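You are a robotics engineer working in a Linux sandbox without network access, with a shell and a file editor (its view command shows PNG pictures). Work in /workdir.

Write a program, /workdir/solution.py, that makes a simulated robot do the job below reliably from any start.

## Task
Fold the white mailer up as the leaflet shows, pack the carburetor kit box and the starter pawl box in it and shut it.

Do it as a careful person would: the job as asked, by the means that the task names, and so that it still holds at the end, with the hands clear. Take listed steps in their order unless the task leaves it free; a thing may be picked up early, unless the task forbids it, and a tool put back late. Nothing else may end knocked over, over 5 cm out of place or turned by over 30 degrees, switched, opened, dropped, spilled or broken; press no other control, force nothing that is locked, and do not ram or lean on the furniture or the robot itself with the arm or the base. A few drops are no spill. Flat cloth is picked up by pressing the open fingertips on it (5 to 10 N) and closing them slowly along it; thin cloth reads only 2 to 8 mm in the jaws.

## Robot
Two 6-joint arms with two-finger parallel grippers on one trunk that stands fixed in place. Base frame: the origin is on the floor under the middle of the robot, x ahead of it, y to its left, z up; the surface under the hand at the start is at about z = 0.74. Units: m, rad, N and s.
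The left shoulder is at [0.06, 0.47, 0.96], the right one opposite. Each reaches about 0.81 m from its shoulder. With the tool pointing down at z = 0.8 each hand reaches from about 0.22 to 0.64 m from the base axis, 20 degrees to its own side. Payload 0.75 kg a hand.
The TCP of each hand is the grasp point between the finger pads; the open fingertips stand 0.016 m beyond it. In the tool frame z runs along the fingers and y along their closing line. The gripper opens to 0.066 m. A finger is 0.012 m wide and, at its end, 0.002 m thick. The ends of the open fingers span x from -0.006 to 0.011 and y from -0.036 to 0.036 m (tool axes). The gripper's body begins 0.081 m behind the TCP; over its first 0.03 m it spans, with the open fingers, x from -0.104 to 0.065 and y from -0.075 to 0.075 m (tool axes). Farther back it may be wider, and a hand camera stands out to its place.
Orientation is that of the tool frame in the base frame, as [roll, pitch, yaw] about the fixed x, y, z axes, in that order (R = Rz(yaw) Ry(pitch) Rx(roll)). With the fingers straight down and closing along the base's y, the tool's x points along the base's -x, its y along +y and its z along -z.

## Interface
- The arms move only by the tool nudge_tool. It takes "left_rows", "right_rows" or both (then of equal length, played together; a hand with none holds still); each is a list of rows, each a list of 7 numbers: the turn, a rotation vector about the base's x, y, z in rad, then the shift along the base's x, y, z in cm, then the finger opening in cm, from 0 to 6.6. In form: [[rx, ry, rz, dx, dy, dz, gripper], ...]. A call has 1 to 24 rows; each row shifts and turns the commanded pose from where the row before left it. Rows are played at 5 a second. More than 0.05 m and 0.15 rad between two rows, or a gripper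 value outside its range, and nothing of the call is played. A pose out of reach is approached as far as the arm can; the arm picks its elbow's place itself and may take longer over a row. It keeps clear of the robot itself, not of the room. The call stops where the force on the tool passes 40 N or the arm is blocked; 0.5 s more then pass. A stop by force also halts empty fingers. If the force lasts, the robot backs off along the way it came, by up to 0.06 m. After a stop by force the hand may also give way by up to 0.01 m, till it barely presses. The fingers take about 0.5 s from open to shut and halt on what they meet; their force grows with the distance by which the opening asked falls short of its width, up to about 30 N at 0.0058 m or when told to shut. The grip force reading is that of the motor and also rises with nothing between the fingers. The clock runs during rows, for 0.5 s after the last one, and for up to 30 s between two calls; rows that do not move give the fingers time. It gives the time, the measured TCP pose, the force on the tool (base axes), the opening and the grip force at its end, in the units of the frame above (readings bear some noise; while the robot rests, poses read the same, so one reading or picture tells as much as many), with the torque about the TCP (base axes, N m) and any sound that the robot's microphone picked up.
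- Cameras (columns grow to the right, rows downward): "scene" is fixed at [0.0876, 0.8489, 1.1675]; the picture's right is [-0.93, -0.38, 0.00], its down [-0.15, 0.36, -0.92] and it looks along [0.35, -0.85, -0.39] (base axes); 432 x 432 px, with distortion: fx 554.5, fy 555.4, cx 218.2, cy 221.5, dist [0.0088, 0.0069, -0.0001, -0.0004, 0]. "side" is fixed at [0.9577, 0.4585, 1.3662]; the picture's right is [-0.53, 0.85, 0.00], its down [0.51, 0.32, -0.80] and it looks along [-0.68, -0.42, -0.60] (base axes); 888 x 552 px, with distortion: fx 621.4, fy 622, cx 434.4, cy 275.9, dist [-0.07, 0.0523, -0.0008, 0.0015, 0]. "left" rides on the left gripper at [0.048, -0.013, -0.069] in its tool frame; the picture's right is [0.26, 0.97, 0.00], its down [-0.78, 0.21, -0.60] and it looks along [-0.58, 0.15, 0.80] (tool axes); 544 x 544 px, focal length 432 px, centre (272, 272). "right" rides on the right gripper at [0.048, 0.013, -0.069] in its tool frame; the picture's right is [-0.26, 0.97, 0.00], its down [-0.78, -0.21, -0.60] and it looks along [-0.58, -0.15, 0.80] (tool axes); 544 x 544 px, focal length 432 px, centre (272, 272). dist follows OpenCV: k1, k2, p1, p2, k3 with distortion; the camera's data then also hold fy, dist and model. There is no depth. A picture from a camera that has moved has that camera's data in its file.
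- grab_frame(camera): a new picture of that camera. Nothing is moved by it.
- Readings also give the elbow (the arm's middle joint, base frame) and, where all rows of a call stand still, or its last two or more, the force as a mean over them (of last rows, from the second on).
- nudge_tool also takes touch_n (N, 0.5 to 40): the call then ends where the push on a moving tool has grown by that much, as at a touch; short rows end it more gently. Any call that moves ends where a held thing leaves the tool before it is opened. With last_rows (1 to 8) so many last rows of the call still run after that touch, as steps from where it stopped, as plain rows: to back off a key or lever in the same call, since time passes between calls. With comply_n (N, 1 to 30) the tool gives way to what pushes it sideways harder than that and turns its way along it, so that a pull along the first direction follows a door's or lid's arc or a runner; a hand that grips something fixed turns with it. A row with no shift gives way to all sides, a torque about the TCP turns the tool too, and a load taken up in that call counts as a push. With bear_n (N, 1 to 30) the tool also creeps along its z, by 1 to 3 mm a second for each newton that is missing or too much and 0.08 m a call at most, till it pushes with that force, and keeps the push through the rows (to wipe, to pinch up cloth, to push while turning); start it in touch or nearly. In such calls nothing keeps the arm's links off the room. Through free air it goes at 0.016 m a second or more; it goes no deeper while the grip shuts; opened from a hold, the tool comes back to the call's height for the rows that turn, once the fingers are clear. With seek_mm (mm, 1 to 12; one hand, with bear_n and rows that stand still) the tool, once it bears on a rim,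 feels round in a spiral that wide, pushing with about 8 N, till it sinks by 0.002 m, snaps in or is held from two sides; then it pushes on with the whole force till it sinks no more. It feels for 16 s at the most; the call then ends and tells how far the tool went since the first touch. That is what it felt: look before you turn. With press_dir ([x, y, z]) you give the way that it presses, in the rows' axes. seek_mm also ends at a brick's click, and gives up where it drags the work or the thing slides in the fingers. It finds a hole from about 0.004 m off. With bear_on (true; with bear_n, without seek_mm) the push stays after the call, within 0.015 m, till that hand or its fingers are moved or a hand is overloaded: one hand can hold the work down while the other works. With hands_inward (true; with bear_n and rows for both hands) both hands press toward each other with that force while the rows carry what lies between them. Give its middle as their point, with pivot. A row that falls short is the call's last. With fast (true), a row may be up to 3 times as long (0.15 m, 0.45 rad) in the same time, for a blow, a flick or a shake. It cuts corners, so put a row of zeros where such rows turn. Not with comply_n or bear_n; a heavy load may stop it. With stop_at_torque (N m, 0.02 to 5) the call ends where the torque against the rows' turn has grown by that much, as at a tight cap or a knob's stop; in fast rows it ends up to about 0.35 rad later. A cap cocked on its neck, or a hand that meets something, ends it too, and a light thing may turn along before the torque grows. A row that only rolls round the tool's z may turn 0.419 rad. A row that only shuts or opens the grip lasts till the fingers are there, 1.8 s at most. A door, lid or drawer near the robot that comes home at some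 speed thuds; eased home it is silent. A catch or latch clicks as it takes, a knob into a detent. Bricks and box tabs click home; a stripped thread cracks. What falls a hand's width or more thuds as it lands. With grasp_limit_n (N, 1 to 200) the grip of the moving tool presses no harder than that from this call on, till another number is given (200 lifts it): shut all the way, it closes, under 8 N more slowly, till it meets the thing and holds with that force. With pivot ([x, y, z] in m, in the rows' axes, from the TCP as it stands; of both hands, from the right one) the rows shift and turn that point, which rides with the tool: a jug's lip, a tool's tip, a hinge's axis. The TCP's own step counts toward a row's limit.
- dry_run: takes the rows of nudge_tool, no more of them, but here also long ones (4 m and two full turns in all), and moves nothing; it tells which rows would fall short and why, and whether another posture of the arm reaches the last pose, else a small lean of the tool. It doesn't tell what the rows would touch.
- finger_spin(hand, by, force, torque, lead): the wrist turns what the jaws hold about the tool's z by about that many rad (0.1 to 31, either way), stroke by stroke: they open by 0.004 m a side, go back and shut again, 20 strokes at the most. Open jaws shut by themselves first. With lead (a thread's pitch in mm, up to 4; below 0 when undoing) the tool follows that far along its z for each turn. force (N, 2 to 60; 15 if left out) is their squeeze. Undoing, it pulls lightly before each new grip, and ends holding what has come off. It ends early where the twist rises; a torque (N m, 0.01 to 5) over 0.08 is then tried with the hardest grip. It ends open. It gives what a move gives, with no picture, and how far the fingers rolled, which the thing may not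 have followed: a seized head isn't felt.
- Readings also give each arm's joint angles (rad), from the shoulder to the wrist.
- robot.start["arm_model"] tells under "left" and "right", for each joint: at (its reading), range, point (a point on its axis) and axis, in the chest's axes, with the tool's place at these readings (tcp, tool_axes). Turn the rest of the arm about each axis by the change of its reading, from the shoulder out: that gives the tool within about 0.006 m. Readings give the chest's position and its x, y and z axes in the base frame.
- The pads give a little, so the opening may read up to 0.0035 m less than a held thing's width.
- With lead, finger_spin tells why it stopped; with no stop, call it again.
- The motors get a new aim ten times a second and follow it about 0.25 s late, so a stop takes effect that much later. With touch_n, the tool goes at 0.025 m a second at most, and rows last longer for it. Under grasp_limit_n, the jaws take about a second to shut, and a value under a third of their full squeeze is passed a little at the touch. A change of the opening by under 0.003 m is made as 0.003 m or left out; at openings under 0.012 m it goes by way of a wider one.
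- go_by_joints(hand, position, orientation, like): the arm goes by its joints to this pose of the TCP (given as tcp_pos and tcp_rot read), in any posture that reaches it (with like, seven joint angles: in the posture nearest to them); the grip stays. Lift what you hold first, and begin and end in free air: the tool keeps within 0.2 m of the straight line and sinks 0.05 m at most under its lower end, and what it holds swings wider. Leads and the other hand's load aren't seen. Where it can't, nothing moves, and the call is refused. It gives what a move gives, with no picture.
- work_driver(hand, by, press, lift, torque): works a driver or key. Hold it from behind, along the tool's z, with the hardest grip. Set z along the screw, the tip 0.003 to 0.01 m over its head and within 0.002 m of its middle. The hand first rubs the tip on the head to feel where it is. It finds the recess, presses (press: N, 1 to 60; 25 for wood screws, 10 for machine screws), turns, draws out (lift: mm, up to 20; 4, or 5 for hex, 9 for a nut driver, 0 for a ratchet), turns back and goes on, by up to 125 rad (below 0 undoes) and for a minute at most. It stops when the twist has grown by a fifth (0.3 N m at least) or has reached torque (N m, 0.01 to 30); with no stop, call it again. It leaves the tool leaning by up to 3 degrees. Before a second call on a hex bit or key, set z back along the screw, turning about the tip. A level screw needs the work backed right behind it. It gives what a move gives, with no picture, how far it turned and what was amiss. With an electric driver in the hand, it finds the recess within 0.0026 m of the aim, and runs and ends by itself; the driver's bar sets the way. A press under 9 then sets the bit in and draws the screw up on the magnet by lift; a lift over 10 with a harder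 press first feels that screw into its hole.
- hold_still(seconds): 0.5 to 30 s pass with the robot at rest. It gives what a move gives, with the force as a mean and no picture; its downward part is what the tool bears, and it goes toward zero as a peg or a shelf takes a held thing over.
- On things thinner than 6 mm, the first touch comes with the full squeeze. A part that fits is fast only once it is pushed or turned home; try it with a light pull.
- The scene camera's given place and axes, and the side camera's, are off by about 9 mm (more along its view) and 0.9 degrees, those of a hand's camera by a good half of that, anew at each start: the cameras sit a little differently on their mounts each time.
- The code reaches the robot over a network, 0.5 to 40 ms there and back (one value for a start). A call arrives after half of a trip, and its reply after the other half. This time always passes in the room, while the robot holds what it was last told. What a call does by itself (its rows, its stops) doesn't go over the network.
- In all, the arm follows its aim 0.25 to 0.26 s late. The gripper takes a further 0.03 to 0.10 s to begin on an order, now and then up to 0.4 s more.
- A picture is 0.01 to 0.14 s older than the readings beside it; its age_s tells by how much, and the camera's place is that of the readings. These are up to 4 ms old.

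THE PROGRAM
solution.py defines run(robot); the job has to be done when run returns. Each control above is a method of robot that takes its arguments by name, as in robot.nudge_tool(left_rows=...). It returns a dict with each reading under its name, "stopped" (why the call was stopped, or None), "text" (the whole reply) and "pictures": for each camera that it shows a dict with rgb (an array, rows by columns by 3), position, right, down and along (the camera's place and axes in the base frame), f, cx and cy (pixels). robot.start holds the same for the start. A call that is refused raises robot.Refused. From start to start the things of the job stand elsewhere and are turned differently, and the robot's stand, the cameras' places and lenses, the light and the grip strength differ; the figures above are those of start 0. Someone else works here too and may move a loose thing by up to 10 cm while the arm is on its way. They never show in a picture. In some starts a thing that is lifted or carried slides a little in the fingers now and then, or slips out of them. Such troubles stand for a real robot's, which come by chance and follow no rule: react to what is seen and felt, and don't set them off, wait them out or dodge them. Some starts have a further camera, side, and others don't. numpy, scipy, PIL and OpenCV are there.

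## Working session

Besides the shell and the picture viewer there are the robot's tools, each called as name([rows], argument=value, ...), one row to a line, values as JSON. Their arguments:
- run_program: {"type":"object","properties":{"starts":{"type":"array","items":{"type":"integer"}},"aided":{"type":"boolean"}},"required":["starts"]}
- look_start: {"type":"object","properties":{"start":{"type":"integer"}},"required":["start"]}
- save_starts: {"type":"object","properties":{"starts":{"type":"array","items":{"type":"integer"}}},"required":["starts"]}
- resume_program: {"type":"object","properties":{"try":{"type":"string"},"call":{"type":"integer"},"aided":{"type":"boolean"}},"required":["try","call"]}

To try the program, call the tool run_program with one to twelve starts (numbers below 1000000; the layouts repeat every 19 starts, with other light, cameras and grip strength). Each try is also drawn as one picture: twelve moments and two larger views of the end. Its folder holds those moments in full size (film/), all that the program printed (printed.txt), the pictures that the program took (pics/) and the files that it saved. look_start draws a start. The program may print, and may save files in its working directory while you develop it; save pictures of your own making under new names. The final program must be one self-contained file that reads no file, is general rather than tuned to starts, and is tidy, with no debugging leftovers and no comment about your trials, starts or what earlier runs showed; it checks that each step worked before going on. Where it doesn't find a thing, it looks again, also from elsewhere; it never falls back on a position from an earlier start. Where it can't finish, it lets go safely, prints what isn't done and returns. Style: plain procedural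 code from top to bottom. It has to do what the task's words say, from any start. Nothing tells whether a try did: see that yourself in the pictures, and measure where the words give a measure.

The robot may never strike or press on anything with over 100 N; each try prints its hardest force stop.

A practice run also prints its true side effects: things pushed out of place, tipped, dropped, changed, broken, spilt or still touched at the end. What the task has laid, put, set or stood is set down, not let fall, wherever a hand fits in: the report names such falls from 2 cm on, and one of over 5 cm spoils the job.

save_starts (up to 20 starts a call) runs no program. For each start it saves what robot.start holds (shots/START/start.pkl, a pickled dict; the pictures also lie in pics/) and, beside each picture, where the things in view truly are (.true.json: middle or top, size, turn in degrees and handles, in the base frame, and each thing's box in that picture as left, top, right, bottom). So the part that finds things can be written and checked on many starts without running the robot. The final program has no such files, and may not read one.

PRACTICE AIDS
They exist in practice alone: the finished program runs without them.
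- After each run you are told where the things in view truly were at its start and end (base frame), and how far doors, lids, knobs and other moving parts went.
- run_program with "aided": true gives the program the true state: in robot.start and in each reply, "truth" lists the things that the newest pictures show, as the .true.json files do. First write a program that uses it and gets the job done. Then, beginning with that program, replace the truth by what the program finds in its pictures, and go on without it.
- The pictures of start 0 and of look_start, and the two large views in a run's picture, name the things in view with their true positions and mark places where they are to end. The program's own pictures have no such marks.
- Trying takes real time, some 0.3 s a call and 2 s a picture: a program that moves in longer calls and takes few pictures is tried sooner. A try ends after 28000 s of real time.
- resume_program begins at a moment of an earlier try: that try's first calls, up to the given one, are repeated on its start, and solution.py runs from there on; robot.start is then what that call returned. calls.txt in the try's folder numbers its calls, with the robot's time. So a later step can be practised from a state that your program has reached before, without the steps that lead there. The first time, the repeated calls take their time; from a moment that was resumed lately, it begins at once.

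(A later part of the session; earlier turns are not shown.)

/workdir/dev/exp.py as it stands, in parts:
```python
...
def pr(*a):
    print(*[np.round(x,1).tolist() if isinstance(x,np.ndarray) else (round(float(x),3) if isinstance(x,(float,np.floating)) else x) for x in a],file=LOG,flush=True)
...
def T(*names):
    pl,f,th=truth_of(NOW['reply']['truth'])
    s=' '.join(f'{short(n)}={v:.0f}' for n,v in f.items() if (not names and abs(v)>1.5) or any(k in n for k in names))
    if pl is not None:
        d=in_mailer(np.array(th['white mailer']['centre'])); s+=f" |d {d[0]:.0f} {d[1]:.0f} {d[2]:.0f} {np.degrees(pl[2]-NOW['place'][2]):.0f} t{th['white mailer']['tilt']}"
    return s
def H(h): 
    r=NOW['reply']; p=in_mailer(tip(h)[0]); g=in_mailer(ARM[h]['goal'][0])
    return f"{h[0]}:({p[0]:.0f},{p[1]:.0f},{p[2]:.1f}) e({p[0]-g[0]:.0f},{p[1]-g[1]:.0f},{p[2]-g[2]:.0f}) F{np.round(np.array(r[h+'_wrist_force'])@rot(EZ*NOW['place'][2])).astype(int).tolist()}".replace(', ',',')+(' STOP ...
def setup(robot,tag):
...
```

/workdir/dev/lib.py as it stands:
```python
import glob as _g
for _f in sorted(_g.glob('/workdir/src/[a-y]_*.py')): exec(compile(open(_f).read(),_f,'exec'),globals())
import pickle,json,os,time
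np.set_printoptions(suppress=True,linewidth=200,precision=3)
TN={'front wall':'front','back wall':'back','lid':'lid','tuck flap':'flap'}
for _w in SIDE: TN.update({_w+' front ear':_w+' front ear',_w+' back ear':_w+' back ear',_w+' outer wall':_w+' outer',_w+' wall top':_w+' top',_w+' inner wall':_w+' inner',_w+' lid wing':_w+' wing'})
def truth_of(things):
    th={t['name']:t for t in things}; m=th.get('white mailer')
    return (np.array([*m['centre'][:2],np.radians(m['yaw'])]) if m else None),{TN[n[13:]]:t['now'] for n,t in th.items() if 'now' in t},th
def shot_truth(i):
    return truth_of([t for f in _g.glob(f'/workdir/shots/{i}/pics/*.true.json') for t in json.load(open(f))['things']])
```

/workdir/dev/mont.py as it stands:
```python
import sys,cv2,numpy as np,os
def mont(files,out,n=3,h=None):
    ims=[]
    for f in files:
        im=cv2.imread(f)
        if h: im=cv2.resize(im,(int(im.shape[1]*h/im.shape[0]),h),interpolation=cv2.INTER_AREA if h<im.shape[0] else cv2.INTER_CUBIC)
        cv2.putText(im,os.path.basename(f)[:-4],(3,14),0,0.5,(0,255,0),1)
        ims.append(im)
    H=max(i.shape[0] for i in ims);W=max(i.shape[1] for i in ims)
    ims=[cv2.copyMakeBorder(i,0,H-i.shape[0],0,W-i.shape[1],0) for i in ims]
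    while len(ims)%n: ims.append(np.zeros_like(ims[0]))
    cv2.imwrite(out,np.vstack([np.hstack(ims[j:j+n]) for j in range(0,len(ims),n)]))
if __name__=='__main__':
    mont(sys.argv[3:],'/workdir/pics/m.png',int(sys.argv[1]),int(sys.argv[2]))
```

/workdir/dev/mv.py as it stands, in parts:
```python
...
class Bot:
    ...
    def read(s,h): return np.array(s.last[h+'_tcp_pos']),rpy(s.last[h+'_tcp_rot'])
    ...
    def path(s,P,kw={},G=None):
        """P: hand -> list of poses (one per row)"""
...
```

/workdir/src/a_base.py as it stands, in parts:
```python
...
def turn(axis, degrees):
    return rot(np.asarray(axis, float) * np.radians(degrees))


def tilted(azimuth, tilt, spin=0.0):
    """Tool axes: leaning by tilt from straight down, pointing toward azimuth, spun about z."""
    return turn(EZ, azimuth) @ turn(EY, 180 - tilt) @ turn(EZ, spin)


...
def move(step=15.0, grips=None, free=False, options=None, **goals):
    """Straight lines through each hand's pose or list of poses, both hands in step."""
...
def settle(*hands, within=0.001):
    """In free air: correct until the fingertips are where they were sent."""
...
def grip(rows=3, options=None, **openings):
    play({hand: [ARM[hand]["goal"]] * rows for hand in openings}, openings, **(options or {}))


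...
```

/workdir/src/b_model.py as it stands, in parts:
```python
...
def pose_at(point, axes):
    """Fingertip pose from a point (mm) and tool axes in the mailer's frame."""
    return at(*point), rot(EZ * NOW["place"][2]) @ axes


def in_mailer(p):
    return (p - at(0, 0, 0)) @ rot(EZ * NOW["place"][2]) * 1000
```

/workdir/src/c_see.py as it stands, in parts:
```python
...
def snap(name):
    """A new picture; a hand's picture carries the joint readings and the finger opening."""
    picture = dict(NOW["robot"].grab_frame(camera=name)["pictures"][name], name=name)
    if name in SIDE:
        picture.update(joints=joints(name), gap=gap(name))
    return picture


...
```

View /workdir/pics/m.png

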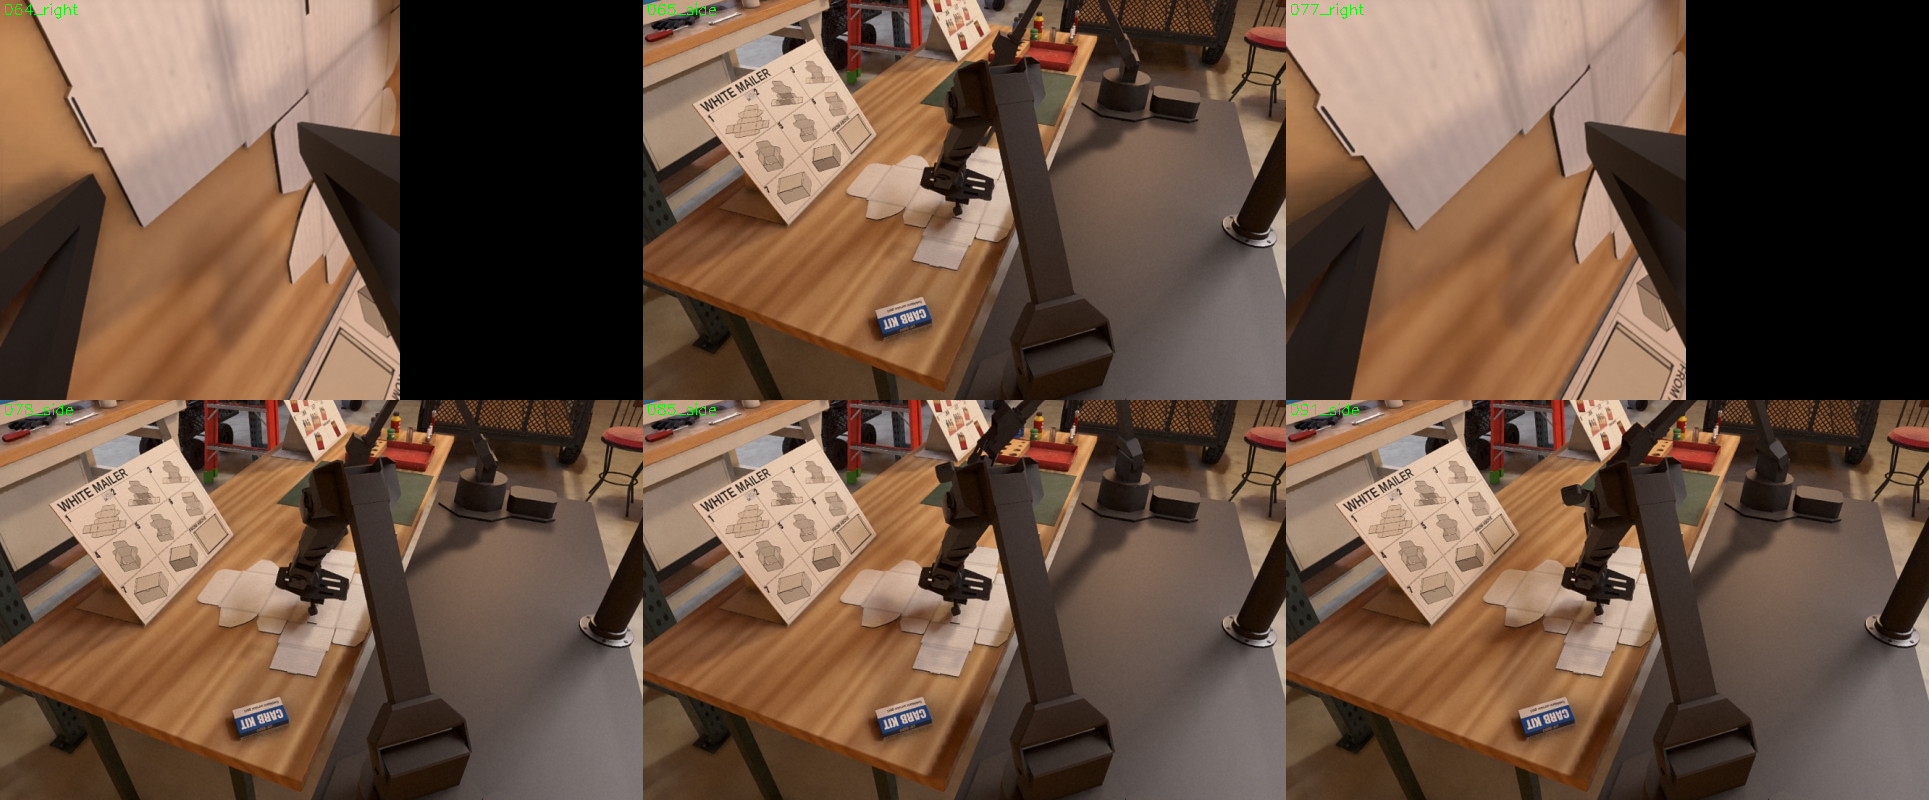

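```bash
cd /workdir; python3 - <<'EOF'
s=open('dev/exp.py').read()
s=s.replace("d=in_mailer(np.array(th['white mailer']['centre']));","d=in_mailer(np.array(th['white mailer']['centre'])+[*NOW['toff'][:2],0]);")
s+='''
def finger(x,y,z,R,opening=66.0):
    """pose that puts the lower finger's end at x,y,z"""
    p,A=pose_at((x,y,z),R); return p+A[:,1]*opening/2000*np.sign(A[2,1]),A
def FH(h,opening=66.0):
    p,A=tip(h); g,B=ARM[h]['goal']; s=np.sign(B[2,1]); p=in_mailer(p-A[:,1]*opening/2000*s); g=in_mailer(g-B[:,1]*opening/2000*s)
    return f"{h[0]}f:({p[0]:.0f},{p[1]:.0f},{p[2]:.1f}) e({p[0]-g[0]:.0f},{p[1]-g[1]:.0f},{p[2]-g[2]:.1f}) F{np.round(np.array(NOW['reply'][h+'_wrist_force'])@rot(EZ*NOW['place'][2])).astype(int).tolist()}".replace(', ',',')
'''
open('dev/exp.py','w').write(s)
EOF
cat > solution.py <<'EOF'
import sys
sys.path.insert(0,'/workdir/dev')
from exp import *
def run(robot):
    setup(robot,'15')
    L=tilted(0,35,0)
    R=tilted(180,45,90)
    fly(grips={'left':0},left=pose_at((-40,0,40),L),right=finger(240,25,20,R))
    settle('left','right'); pr(H('left'),FH('right'))
    for z in (10,5,0):
        move(step=5,left=pose_at((-40,0,z),L)); pr(H('left'))
    for z in (5,2,0):
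        move(step=5,right=finger(238,25,z,R)); pr(FH('right'))
    snap('right')
    for x,z in ((234,0),(230,0),(226,0),(223,0),(223,3),(223,6),(223,10),(223,15),(215,15),(205,12),(190,8),(170,8)):
        move(step=2.5,right=finger(x,25,z,R)); pr(x,z,FH('right'),T())
    snap('right');snap('scene')
    R2=tilted(180,45,90)
    for a in (10,25,40,55,70,85,100):
        r=60; move(step=8,right=finger(90+r*np.cos(np.radians(a)),10,r*np.sin(np.radians(a)),R2)); pr(a,FH('right'),T())
        if a==70: snap('scene')
    snap('scene')
    move(right=finger(190,10,70,R2)); pr(T())
    snap('right')
    for k in range(3): NOW['reply']=robot.hold_still(seconds=10); pr(T())
EOF
```

```text
(no output)
```

run_program(starts=[15], aided=true)

```text
start 15: the program ran to its end; ended at 71 s after 39 calls; force stops 0; side effects: parts mailer is still touched; picture: runs/009_start15/film.png
truly, at the start (base frame, m): white mailer middle [0.347, -0.027, 0.741], turned -86.0 degrees; carburetor kit box middle [0.329, 0.338, 0.749], turned 42.0 degrees; white mailer inside top [0.351, -0.026, 0.743], turned -86.0 degrees; starter pawl box middle [0.292, -0.367, 0.75], turned -39.0 degrees; white mailer right wall top middle [0.358, -0.187, 0.741], turned to -0.0 degrees (shut 90.0, open 0.0); white mailer right outer wall middle [0.356, -0.149, 0.741], turned to -0.0 degrees (shut 90.0, open 0.0); white mailer right inner wall middle [0.361, -0.224, 0.741], turned to -0.0 degrees (shut 90.0, open 0.0); white mailer right back ear middle [0.439, -0.128, 0.741], turned to 0.0 degrees (shut 90.0, open 0.0); white mailer right front ear middle [0.27, -0.14, 0.741], turned to -0.0 degrees (shut 90.0, open 0.0); white mailer right lid wing middle [0.523, -0.117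, 0.741], turned to 0.0 degrees (shut 90.0, open 0.0); white mailer left wall top middle [0.335, 0.134, 0.741], turned to -0.0 degrees (shut 90.0, open 0.0); white mailer left inner wall middle [0.333, 0.171, 0.741], turned to -0.0 degrees (shut 90.0, open 0.0); white mailer left outer wall middle [0.338, 0.096, 0.741], turned to -0.0 degrees (shut 90.0, open 0.0); white mailer back wall middle [0.433, -0.02, 0.741], turned to -0.0 degrees (shut 90.0, open 0.0); white mailer left front ear middle [0.255, 0.075, 0.741], turned to -0.0 degrees (shut 90.0, open 0.0); white mailer front wall middle [0.261, -0.033, 0.741], turned to 0.0 degrees (shut 90.0, open 0.0)
truly, at the end (base frame, m): white mailer middle [0.349, -0.021, 0.741], turned -85.0 degrees; carburetor kit box middle [0.329, 0.338, 0.749], turned 42.0 degrees; white mailer inside top [0.353, -0.02, 0.743], turned -85.0 degrees; starter pawl box middle [0.292, -0.367, 0.75], turned -39.0 degrees; white mailer left outer wall middle [0.337, 0.102, 0.741], turned to 0.0 degrees (shut 90.0, open 0.0); white mailer back wall middle [0.435, -0.012, 0.741], turned to -0.0 degrees (shut 90.0, open 0.0); white mailer front wall middle [0.264, -0.029, 0.742], turned to 0.0 degrees (shut 90.0, open 0.0); white mailer right inner wall middle [0.368, -0.218, 0.742], turned to 0.7 degrees (shut 90.0, open 0.0); white mailer right wall top middle [0.364, -0.181, 0.742], turned to 0.4 degrees (shut 90.0, open 0.0); white mailer left back ear middle [0.423, 0.095, 0.742], turned to 0.0 degrees (shut 90.0, open 0.0); white mailer left front ear middle [0.254, 0.078, 0.742], turned to 0.0 degrees (shut 90.0, open 0.0); white mailer right outer wall middle [0.361, -0.143, 0.741], turned to -0.0 degrees (shut 90.0, open 0.0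); white mailer left wall top middle [0.333, 0.139, 0.741], turned to -0.0 degrees (shut 90.0, open 0.0); white mailer right back ear middle [0.443, -0.12, 0.742], turned to 0.0 degrees (shut 90.0, open 0.0); white mailer right front ear middle [0.275, -0.136, 0.742], turned to 0.0 degrees (shut 90.0, open 0.0); white mailer left inner wall middle [0.33, 0.176, 0.741], turned to -0.0 degrees (shut 90.0, open 0.0)
truly, parts that move: white mailer right wall top turns from 90 (shut) to 0 (open) degrees: -0 at the start, -0 to 1.8 on the way, 0.4 at the end; white mailer right outer wall turns from 90 (shut) to 0 (open) degrees: -0 at the start, -0 to 2 on the way, -0 at the end; white mailer right inner wall turns from 90 (shut) to 0 (open) degrees: -0 at the start, -0 to 1.8 on the way, 0.7 at the end; white mailer right back ear turns from 90 (shut) to 0 (open) degrees: 0 at the start, 0 to 0 on the way, 0 at the end; white mailer right front ear turns from 90 (shut) to 0 (open) degrees: -0 at the start, -0 to -0 on the way, 0 at the end; white mailer right lid wing turns from 90 (shut) to 0 (open) degrees: 0 at the start, 0 to 0 on the way, 0 at the end; white mailer left wall top turns from 90 (shut) to 0 (open) degrees: -0 at the start, -0 to -0 on the way, -0 at the end; white mailer left inner wall turns from 90 (shut) to 0 (open) degrees: -0 at the start, -0 to -0 on the way, -0 at the end
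```

```bash
cd /workdir; cat > dev/show.sh <<'EOF'
#!/bin/bash
# usage: show.sh [n pics] [cols] [height]
d=$(ls -dt /workdir/runs/*/ | head -1); cd $d; echo $d; cat log.txt
[ -n "$1" ] && cd pics && python3 /workdir/dev/mont.py ${2:-3} ${3:-400} $(ls *.png | sort -n | tail -$1)
exit 0
EOF
chmod +x dev/show.sh; dev/show.sh 6
```

```text
/workdir/runs/009_start15/
l:(-40,0,40.1) e(0,0,0) F[5,4,-4] rf:(240,25,19.2) e(0,0,-0.8) F[0,-5,3]
l:(-40,-0,13.7) e(-0,-0,4) F[-1,-1,2]
l:(-40,-0,8.1) e(-0,-0,3) F[-3,-1,4]
l:(-39,0,6.7) e(1,0,7) F[-5,-3,7]
rf:(238,26,4.9) e(0,1,-0.1) F[1,-4,3]
rf:(238,25,1.6) e(-0,-0,-0.4) F[2,-3,4]
rf:(238,25,1.4) e(0,-0,1.4) F[4,-6,10]
234 0 rf:(237,26,1.3) e(3,1,1.3) F[5,-7,10]  |d 1 -0 1 0 t0
230 0 rf:(236,28,1.3) e(6,3,1.3) F[7,-7,10]  |d 1 -0 1 0 t0
226 0 rf:(233,29,1.5) e(7,4,1.5) F[7,-5,9]  |d 1 -0 1 0 t0
223 0 rf:(230,33,1.3) e(7,8,1.3) F[5,-3,8]  |d -1 1 1 1 t0
223 3 rf:(229,28,1.9) e(6,3,-1.1) F[3,5,-4]  |d -3 1 1 1 t0
223 6 rf:(228,27,3.8) e(5,2,-2.2) F[2,4,-5]  |d -3 1 1 1 t0
223 10 rf:(228,27,8.6) e(5,2,-1.4) F[1,4,-6]  |d -3 1 1 1 t0
223 15 rf:(227,27,12.1) e(4,2,-2.9) F[2,4,-5] RO=2 |d -3 1 1 1 t0
215 15 rf:(225,29,12.0) e(10,4,-3.0) F[6,-4,1] RI=2 RT=2 RO=2 |d -6 1 1 1 t0
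205 12 rf:(205,26,10.7) e(0,1,-1.3) F[3,-4,3]  |d -7 2 1 1 t0
190 8 rf:(190,25,6.6) e(0,0,-1.4) F[2,-4,3]  |d -7 2 1 1 t0
170 8 rf:(171,24,5.3) e(1,-1,-2.7) F[1,-5,3]  |d -7 2 1 1 t0
10 rf:(150,10,6.9) e(1,-0,-3.6) F[-2,5,-5]  |d -7 2 1 1 t0
25 rf:(145,10,21.0) e(1,-0,-4.3) F[-1,0,-5]  |d -7 2 1 1 t0
40 rf:(136,10,34.6) e(0,0,-4.0) F[0,1,-4]  |d -7 2 1 1 t0
55 rf:(125,11,45.5) e(0,1,-3.7) F[1,0,-4]  |d -7 2 1 1 t0
70 rf:(110,11,51.4) e(-1,1,-5.0) F[0,0,-4]  |d -7 2 1 1 t0
85 rf:(95,11,56.1) e(-0,1,-3.6) F[4,-4,2]  |d -7 2 1 1 t0
100 rf:(80,10,55.1) e(0,0,-3.9) F[3,-4,2]  |d -7 2 1 1 t0
 |d -7 2 1 1 t0
 |d -6 2 1 1 t0
 |d -6 2 1 1 t0
 |d -6 2 1 1 t0
```

View /workdir/pics/m.png

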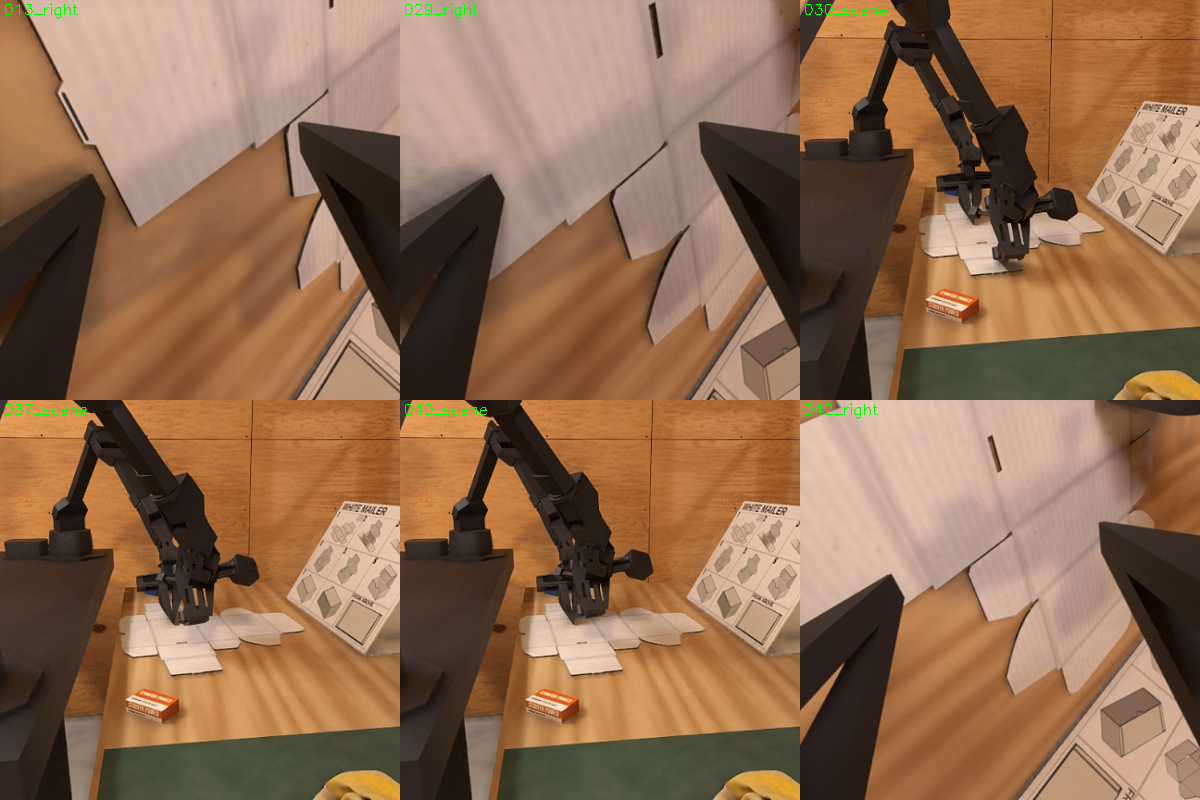

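```bash
cd /workdir; cat > solution.py <<'EOF'
import sys
sys.path.insert(0,'/workdir/dev')
from exp import *
def run(robot):
    setup(robot,'15')
    L=tilted(10,35,0)
    R=tilted(180,30,90)
    Y=82
    fly(grips={'left':0},left=pose_at((-40,Y,40),L),right=finger(136,Y,20,R))
    settle('left','right'); pr(H('left'),FH('right'))
    for z in (10,0):
        move(step=5,left=pose_at((-40,Y,z),L)); pr(H('left'))
    for z in (4,1):
        move(step=5,right=finger(136,Y,z,R)); pr(FH('right'))
    snap('right')
    for x,z in ((130,1),(125,1),(125,2)):
        move(step=2.5,right=finger(x,Y,z,R)); pr(x,z,FH('right'),T())
    for a in (10,20,30,40,50,60):
        r=41; move(step=2.5,right=finger(85+r*np.cos(np.radians(a)),Y,1.5+r*np.sin(np.radians(a)),R)); pr(a,FH('right'),T())
    snap('right')
    move(step=5,right=finger(135,Y,50,R)); pr(T())
    for k in range(2): NOW['reply']=robot.hold_still(seconds=10); pr(T())
    move(step=5,right=finger(135,Y,10,R)); pr(T())
    for x in (120,110,100,90,85,80,76):
        move(step=5,right=finger(x,Y,15,R)); pr(x,FH('right'),T())
    move(step=5,right=finger(110,Y,15,R)); pr(T())
    for k in range(2): NOW['reply']=robot.hold_still(seconds=10); pr(T())
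    snap('right');snap('scene')
    # pinch the ear, hold the floor, crank
    move(left=[pose_at((-40,Y,25),L),pose_at((-40,10,25),L),pose_at((-40,10,10),L)])
    move(step=5,left=pose_at((-40,10,-2),L))
    R=tilted(180,10,90)
    move(right=[finger(120,Y,50,R),pose_at((88,98,55),R)]); settle('right')
    move(step=5,right=pose_at((86,98,25),R)); pr(H('right'),T())
    grip(rows=6,right=0,options=dict(grasp_limit_n=8)); pr(gap('right'),NOW['reply']['right_grip_force'],H('right'),T())
    snap('right')
    for a in (10,20,35,50,65,80,90):
        v=turn(EX,a)@[86,98-51.5,25-1.4]+[0,51.5,1.4]
        move(step=5,right=pose_at(v,turn(EX,a*0.3)@R)); pr(a,H('right'),T())
        if a==50: snap('scene')
    snap('scene')
    grip(right=30); pr(T())
    for k in range(2): NOW['reply']=robot.hold_still(seconds=10); pr(T())
    snap('scene')
EOF
```

```text
(no output)
```

run_program(starts=[15], aided=true)

```text
start 15: the program ran to its end; ended at 125 s after 58 calls; force stops 0; side effects: parts mailer is still touched; picture: runs/010_start15/film.png
truly, at the start (base frame, m): white mailer middle [0.347, -0.027, 0.741], turned -86.0 degrees; carburetor kit box middle [0.329, 0.338, 0.749], turned 42.0 degrees; white mailer inside top [0.351, -0.026, 0.743], turned -86.0 degrees; starter pawl box middle [0.292, -0.367, 0.75], turned -39.0 degrees; white mailer right wall top middle [0.358, -0.187, 0.741], turned to -0.0 degrees (shut 90.0, open 0.0); white mailer right outer wall middle [0.356, -0.149, 0.741], turned to -0.0 degrees (shut 90.0, open 0.0); white mailer right inner wall middle [0.361, -0.224, 0.741], turned to -0.0 degrees (shut 90.0, open 0.0); white mailer right back ear middle [0.439, -0.128, 0.741], turned to 0.0 degrees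 (shut 90.0, open 0.0); white mailer right front ear middle [0.27, -0.14, 0.741], turned to -0.0 degrees (shut 90.0, open 0.0); white mailer right lid wing middle [0.523, -0.117, 0.741], turned to 0.0 degrees (shut 90.0, open 0.0); white mailer left wall top middle [0.335, 0.134, 0.741], turned to -0.0 degrees (shut 90.0, open 0.0); white mailer left inner wall middle [0.333, 0.171, 0.741], turned to -0.0 degrees (shut 90.0, open 0.0); white mailer left outer wall middle [0.338, 0.096, 0.741], turned to -0.0 degrees (shut 90.0, open 0.0); white mailer back wall middle [0.433, -0.02, 0.741], turned to -0.0 degrees (shut 90.0, open 0.0); white mailer left front ear middle [0.255, 0.075, 0.741], turned to -0.0 degrees (shut 90.0, open 0.0); white mailer front wall middle [0.261, -0.033, 0.741], turned to 0.0 degrees (shut 90.0, open 0.0)
truly, at the end (base frame, m): white mailer middle [0.347, -0.024, 0.741], turned -85.0 degrees; carburetor kit box middle [0.329, 0.338, 0.749], turned 42.0 degrees; white mailer inside top [0.351, -0.023, 0.743], turned -85.0 degrees; starter pawl box middle [0.292, -0.367, 0.75], turned -39.0 degrees; white mailer right outer wall middle [0.357, -0.146, 0.741], turned to -0.0 degrees (shut 90.0, open 0.0); white mailer left outer wall middle [0.338, 0.099, 0.741], turned to 0.0 degrees (shut 90.0, open 0.0); white mailer back wall middle [0.433, -0.017, 0.741], turned to -0.0 degrees (shut 90.0, open 0.0); white mailer right back ear middle [0.44, -0.124, 0.742], turned to 0.0 degrees (shut 90.0, open 0.0); white mailer right wall top middle [0.36, -0.184, 0.741], turned to -0.0 degrees (shut 90.0, open 0.0); white mailer left back ear middle [0.423, 0.09, 0.742], turned to 0.0 degrees (shut 90.0, open 0.0); white mailer front wall middle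 [0.262, -0.03, 0.742], turned to 0.0 degrees (shut 90.0, open 0.0); white mailer left front ear middle [0.255, 0.077, 0.742], turned to 0.0 degrees (shut 90.0, open 0.0); white mailer left wall top middle [0.335, 0.137, 0.741], turned to -0.0 degrees (shut 90.0, open 0.0); white mailer right front ear middle [0.272, -0.138, 0.742], turned to -0.0 degrees (shut 90.0, open 0.0); white mailer right inner wall middle [0.363, -0.221, 0.741], turned to 0.0 degrees (shut 90.0, open 0.0); white mailer left inner wall middle [0.332, 0.174, 0.741], turned to 0.0 degrees (shut 90.0, open 0.0)
truly, parts that move: white mailer right wall top turns from 90 (shut) to 0 (open) degrees: -0 at the start, -0 to -0 on the way, -0 at the end; white mailer right outer wall turns from 90 (shut) to 0 (open) degrees: -0 at the start, -0 to -0 on the way, -0 at the end; white mailer right inner wall turns from 90 (shut) to 0 (open) degrees: -0 at the start, -0 to -0 on the way, 0 at the end; white mailer right back ear turns from 90 (shut) to 0 (open) degrees: 0 at the start, 0 to 0 on the way, 0 at the end; white mailer right front ear turns from 90 (shut) to 0 (open) degrees: -0 at the start, -0 to -0 on the way, -0 at the end; white mailer right lid wing turns from 90 (shut) to 0 (open) degrees: 0 at the start, 0 to 0 on the way, 0 at the end; white mailer left wall top turns from 90 (shut) to 0 (open) degrees: -0 at the start, -0 to -0 on the way, -0 at the end; white mailer left inner wall turns from 90 (shut) to 0 (open) degrees: -0 at the start, -0 to -0 on the way, 0 at the end
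```

```bash
cd /workdir; dev/show.sh 8 4 400
```

```text
/workdir/runs/010_start15/
l:(-41,81,38.9) e(-1,-1,-1) F[4,4,-4] rf:(137,81,18.0) e(1,-1,-2.0) F[-1,2,-3]
l:(-39,82,17.6) e(1,0,8) F[-5,-5,3]
l:(-39,82,6.8) e(1,-0,7) F[-3,-3,3]
rf:(136,82,5.2) e(-0,-0,1.2) F[2,-5,2]
rf:(135,82,2.2) e(-1,0,1.2) F[1,-5,4]
130 1 rf:(130,84,3.4) e(-0,2,2.4) F[4,-5,3]  |d -2 0 2 0 t0
125 1 rf:(127,85,3.8) e(2,3,2.8) F[4,-6,4]  |d -4 0 2 1 t0
125 2 rf:(124,84,4.2) e(-1,2,2.2) F[0,-2,-2]  |d -4 0 2 1 t0
10 rf:(124,82,6.6) e(-1,-0,-2.1) F[-4,6,-4]  |d -4 0 2 1 t0
20 rf:(124,82,12.9) e(1,0,-2.7) F[0,0,-4]  |d -4 0 2 1 t0
30 rf:(121,82,19.5) e(1,-0,-2.5) F[1,0,-4]  |d -4 0 2 1 t0
40 rf:(117,83,25.8) e(1,1,-2.1) F[0,0,-4]  |d -4 0 2 1 t0
50 rf:(112,83,30.3) e(1,1,-2.6) F[1,-1,-4]  |d -4 0 2 1 t0
60 rf:(107,82,35.0) e(1,0,-2.0) F[1,0,-4]  |d -4 0 2 1 t0
 |d -4 0 2 1 t0
 |d -4 0 1 1 t0
 |d -4 0 2 1 t0
 |d -4 0 1 1 t0
120 rf:(119,84,16.7) e(-1,2,1.7) F[4,-5,2]  |d -4 0 2 1 t0
110 rf:(110,83,16.9) e(0,1,1.9) F[4,-5,2]  |d -4 0 2 1 t0
100 rf:(101,82,17.0) e(1,0,2.0) F[4,-6,2]  |d -4 0 2 1 t0
90 rf:(90,83,17.5) e(0,1,2.5) F[4,-6,2]  |d -3 0 2 1 t0
85 rf:(85,84,16.5) e(-0,2,1.5) F[4,-6,3]  |d -3 0 2 1 t0
80 rf:(80,84,16.1) e(0,2,1.1) F[5,-6,2]  |d -3 0 2 0 t0
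76 rf:(76,83,16.6) e(-0,1,1.6) F[5,-5,2]  |d -3 0 2 0 t0
 |d -3 0 2 0 t0
 |d -3 0 2 0 t0
 |d -3 0 2 0 t0
r:(86,98,26.9) e(0,-0,2) F[0,0,3]  |d -4 0 1 1 t0
0.0 17.5 r:(86,96,23.9) e(-0,-2,-1) F[0,0,1]  |d -4 0 1 1 t0
10 r:(87,93,29.2) e(1,-0,-3) F[-5,8,-3]  |d -4 0 1 1 t0
20 r:(86,87,37.5) e(-0,-1,-2) F[-5,7,-3]  |d -4 0 1 1 t0
35 r:(86,75,46.4) e(-0,-1,-1) F[-5,6,-3]  |d -4 0 1 1 t0
50 r:(85,64,50.7) e(-1,0,-1) F[-5,6,-3]  |d -4 0 1 1 t0
65 r:(84,50,53.5) e(-2,-0,-0) F[-5,5,-3]  |d -4 0 1 1 t0
80 r:(85,39,53.1) e(-1,2,2) F[-4,4,-3]  |d -4 0 1 1 t0
90 r:(84,31,49.7) e(-2,3,2) F[-5,4,-3]  |d -4 0 1 1 t0
 |d -4 0 1 1 t0
 |d -4 0 1 1 t0
 |d -3 0 1 1 t0
```

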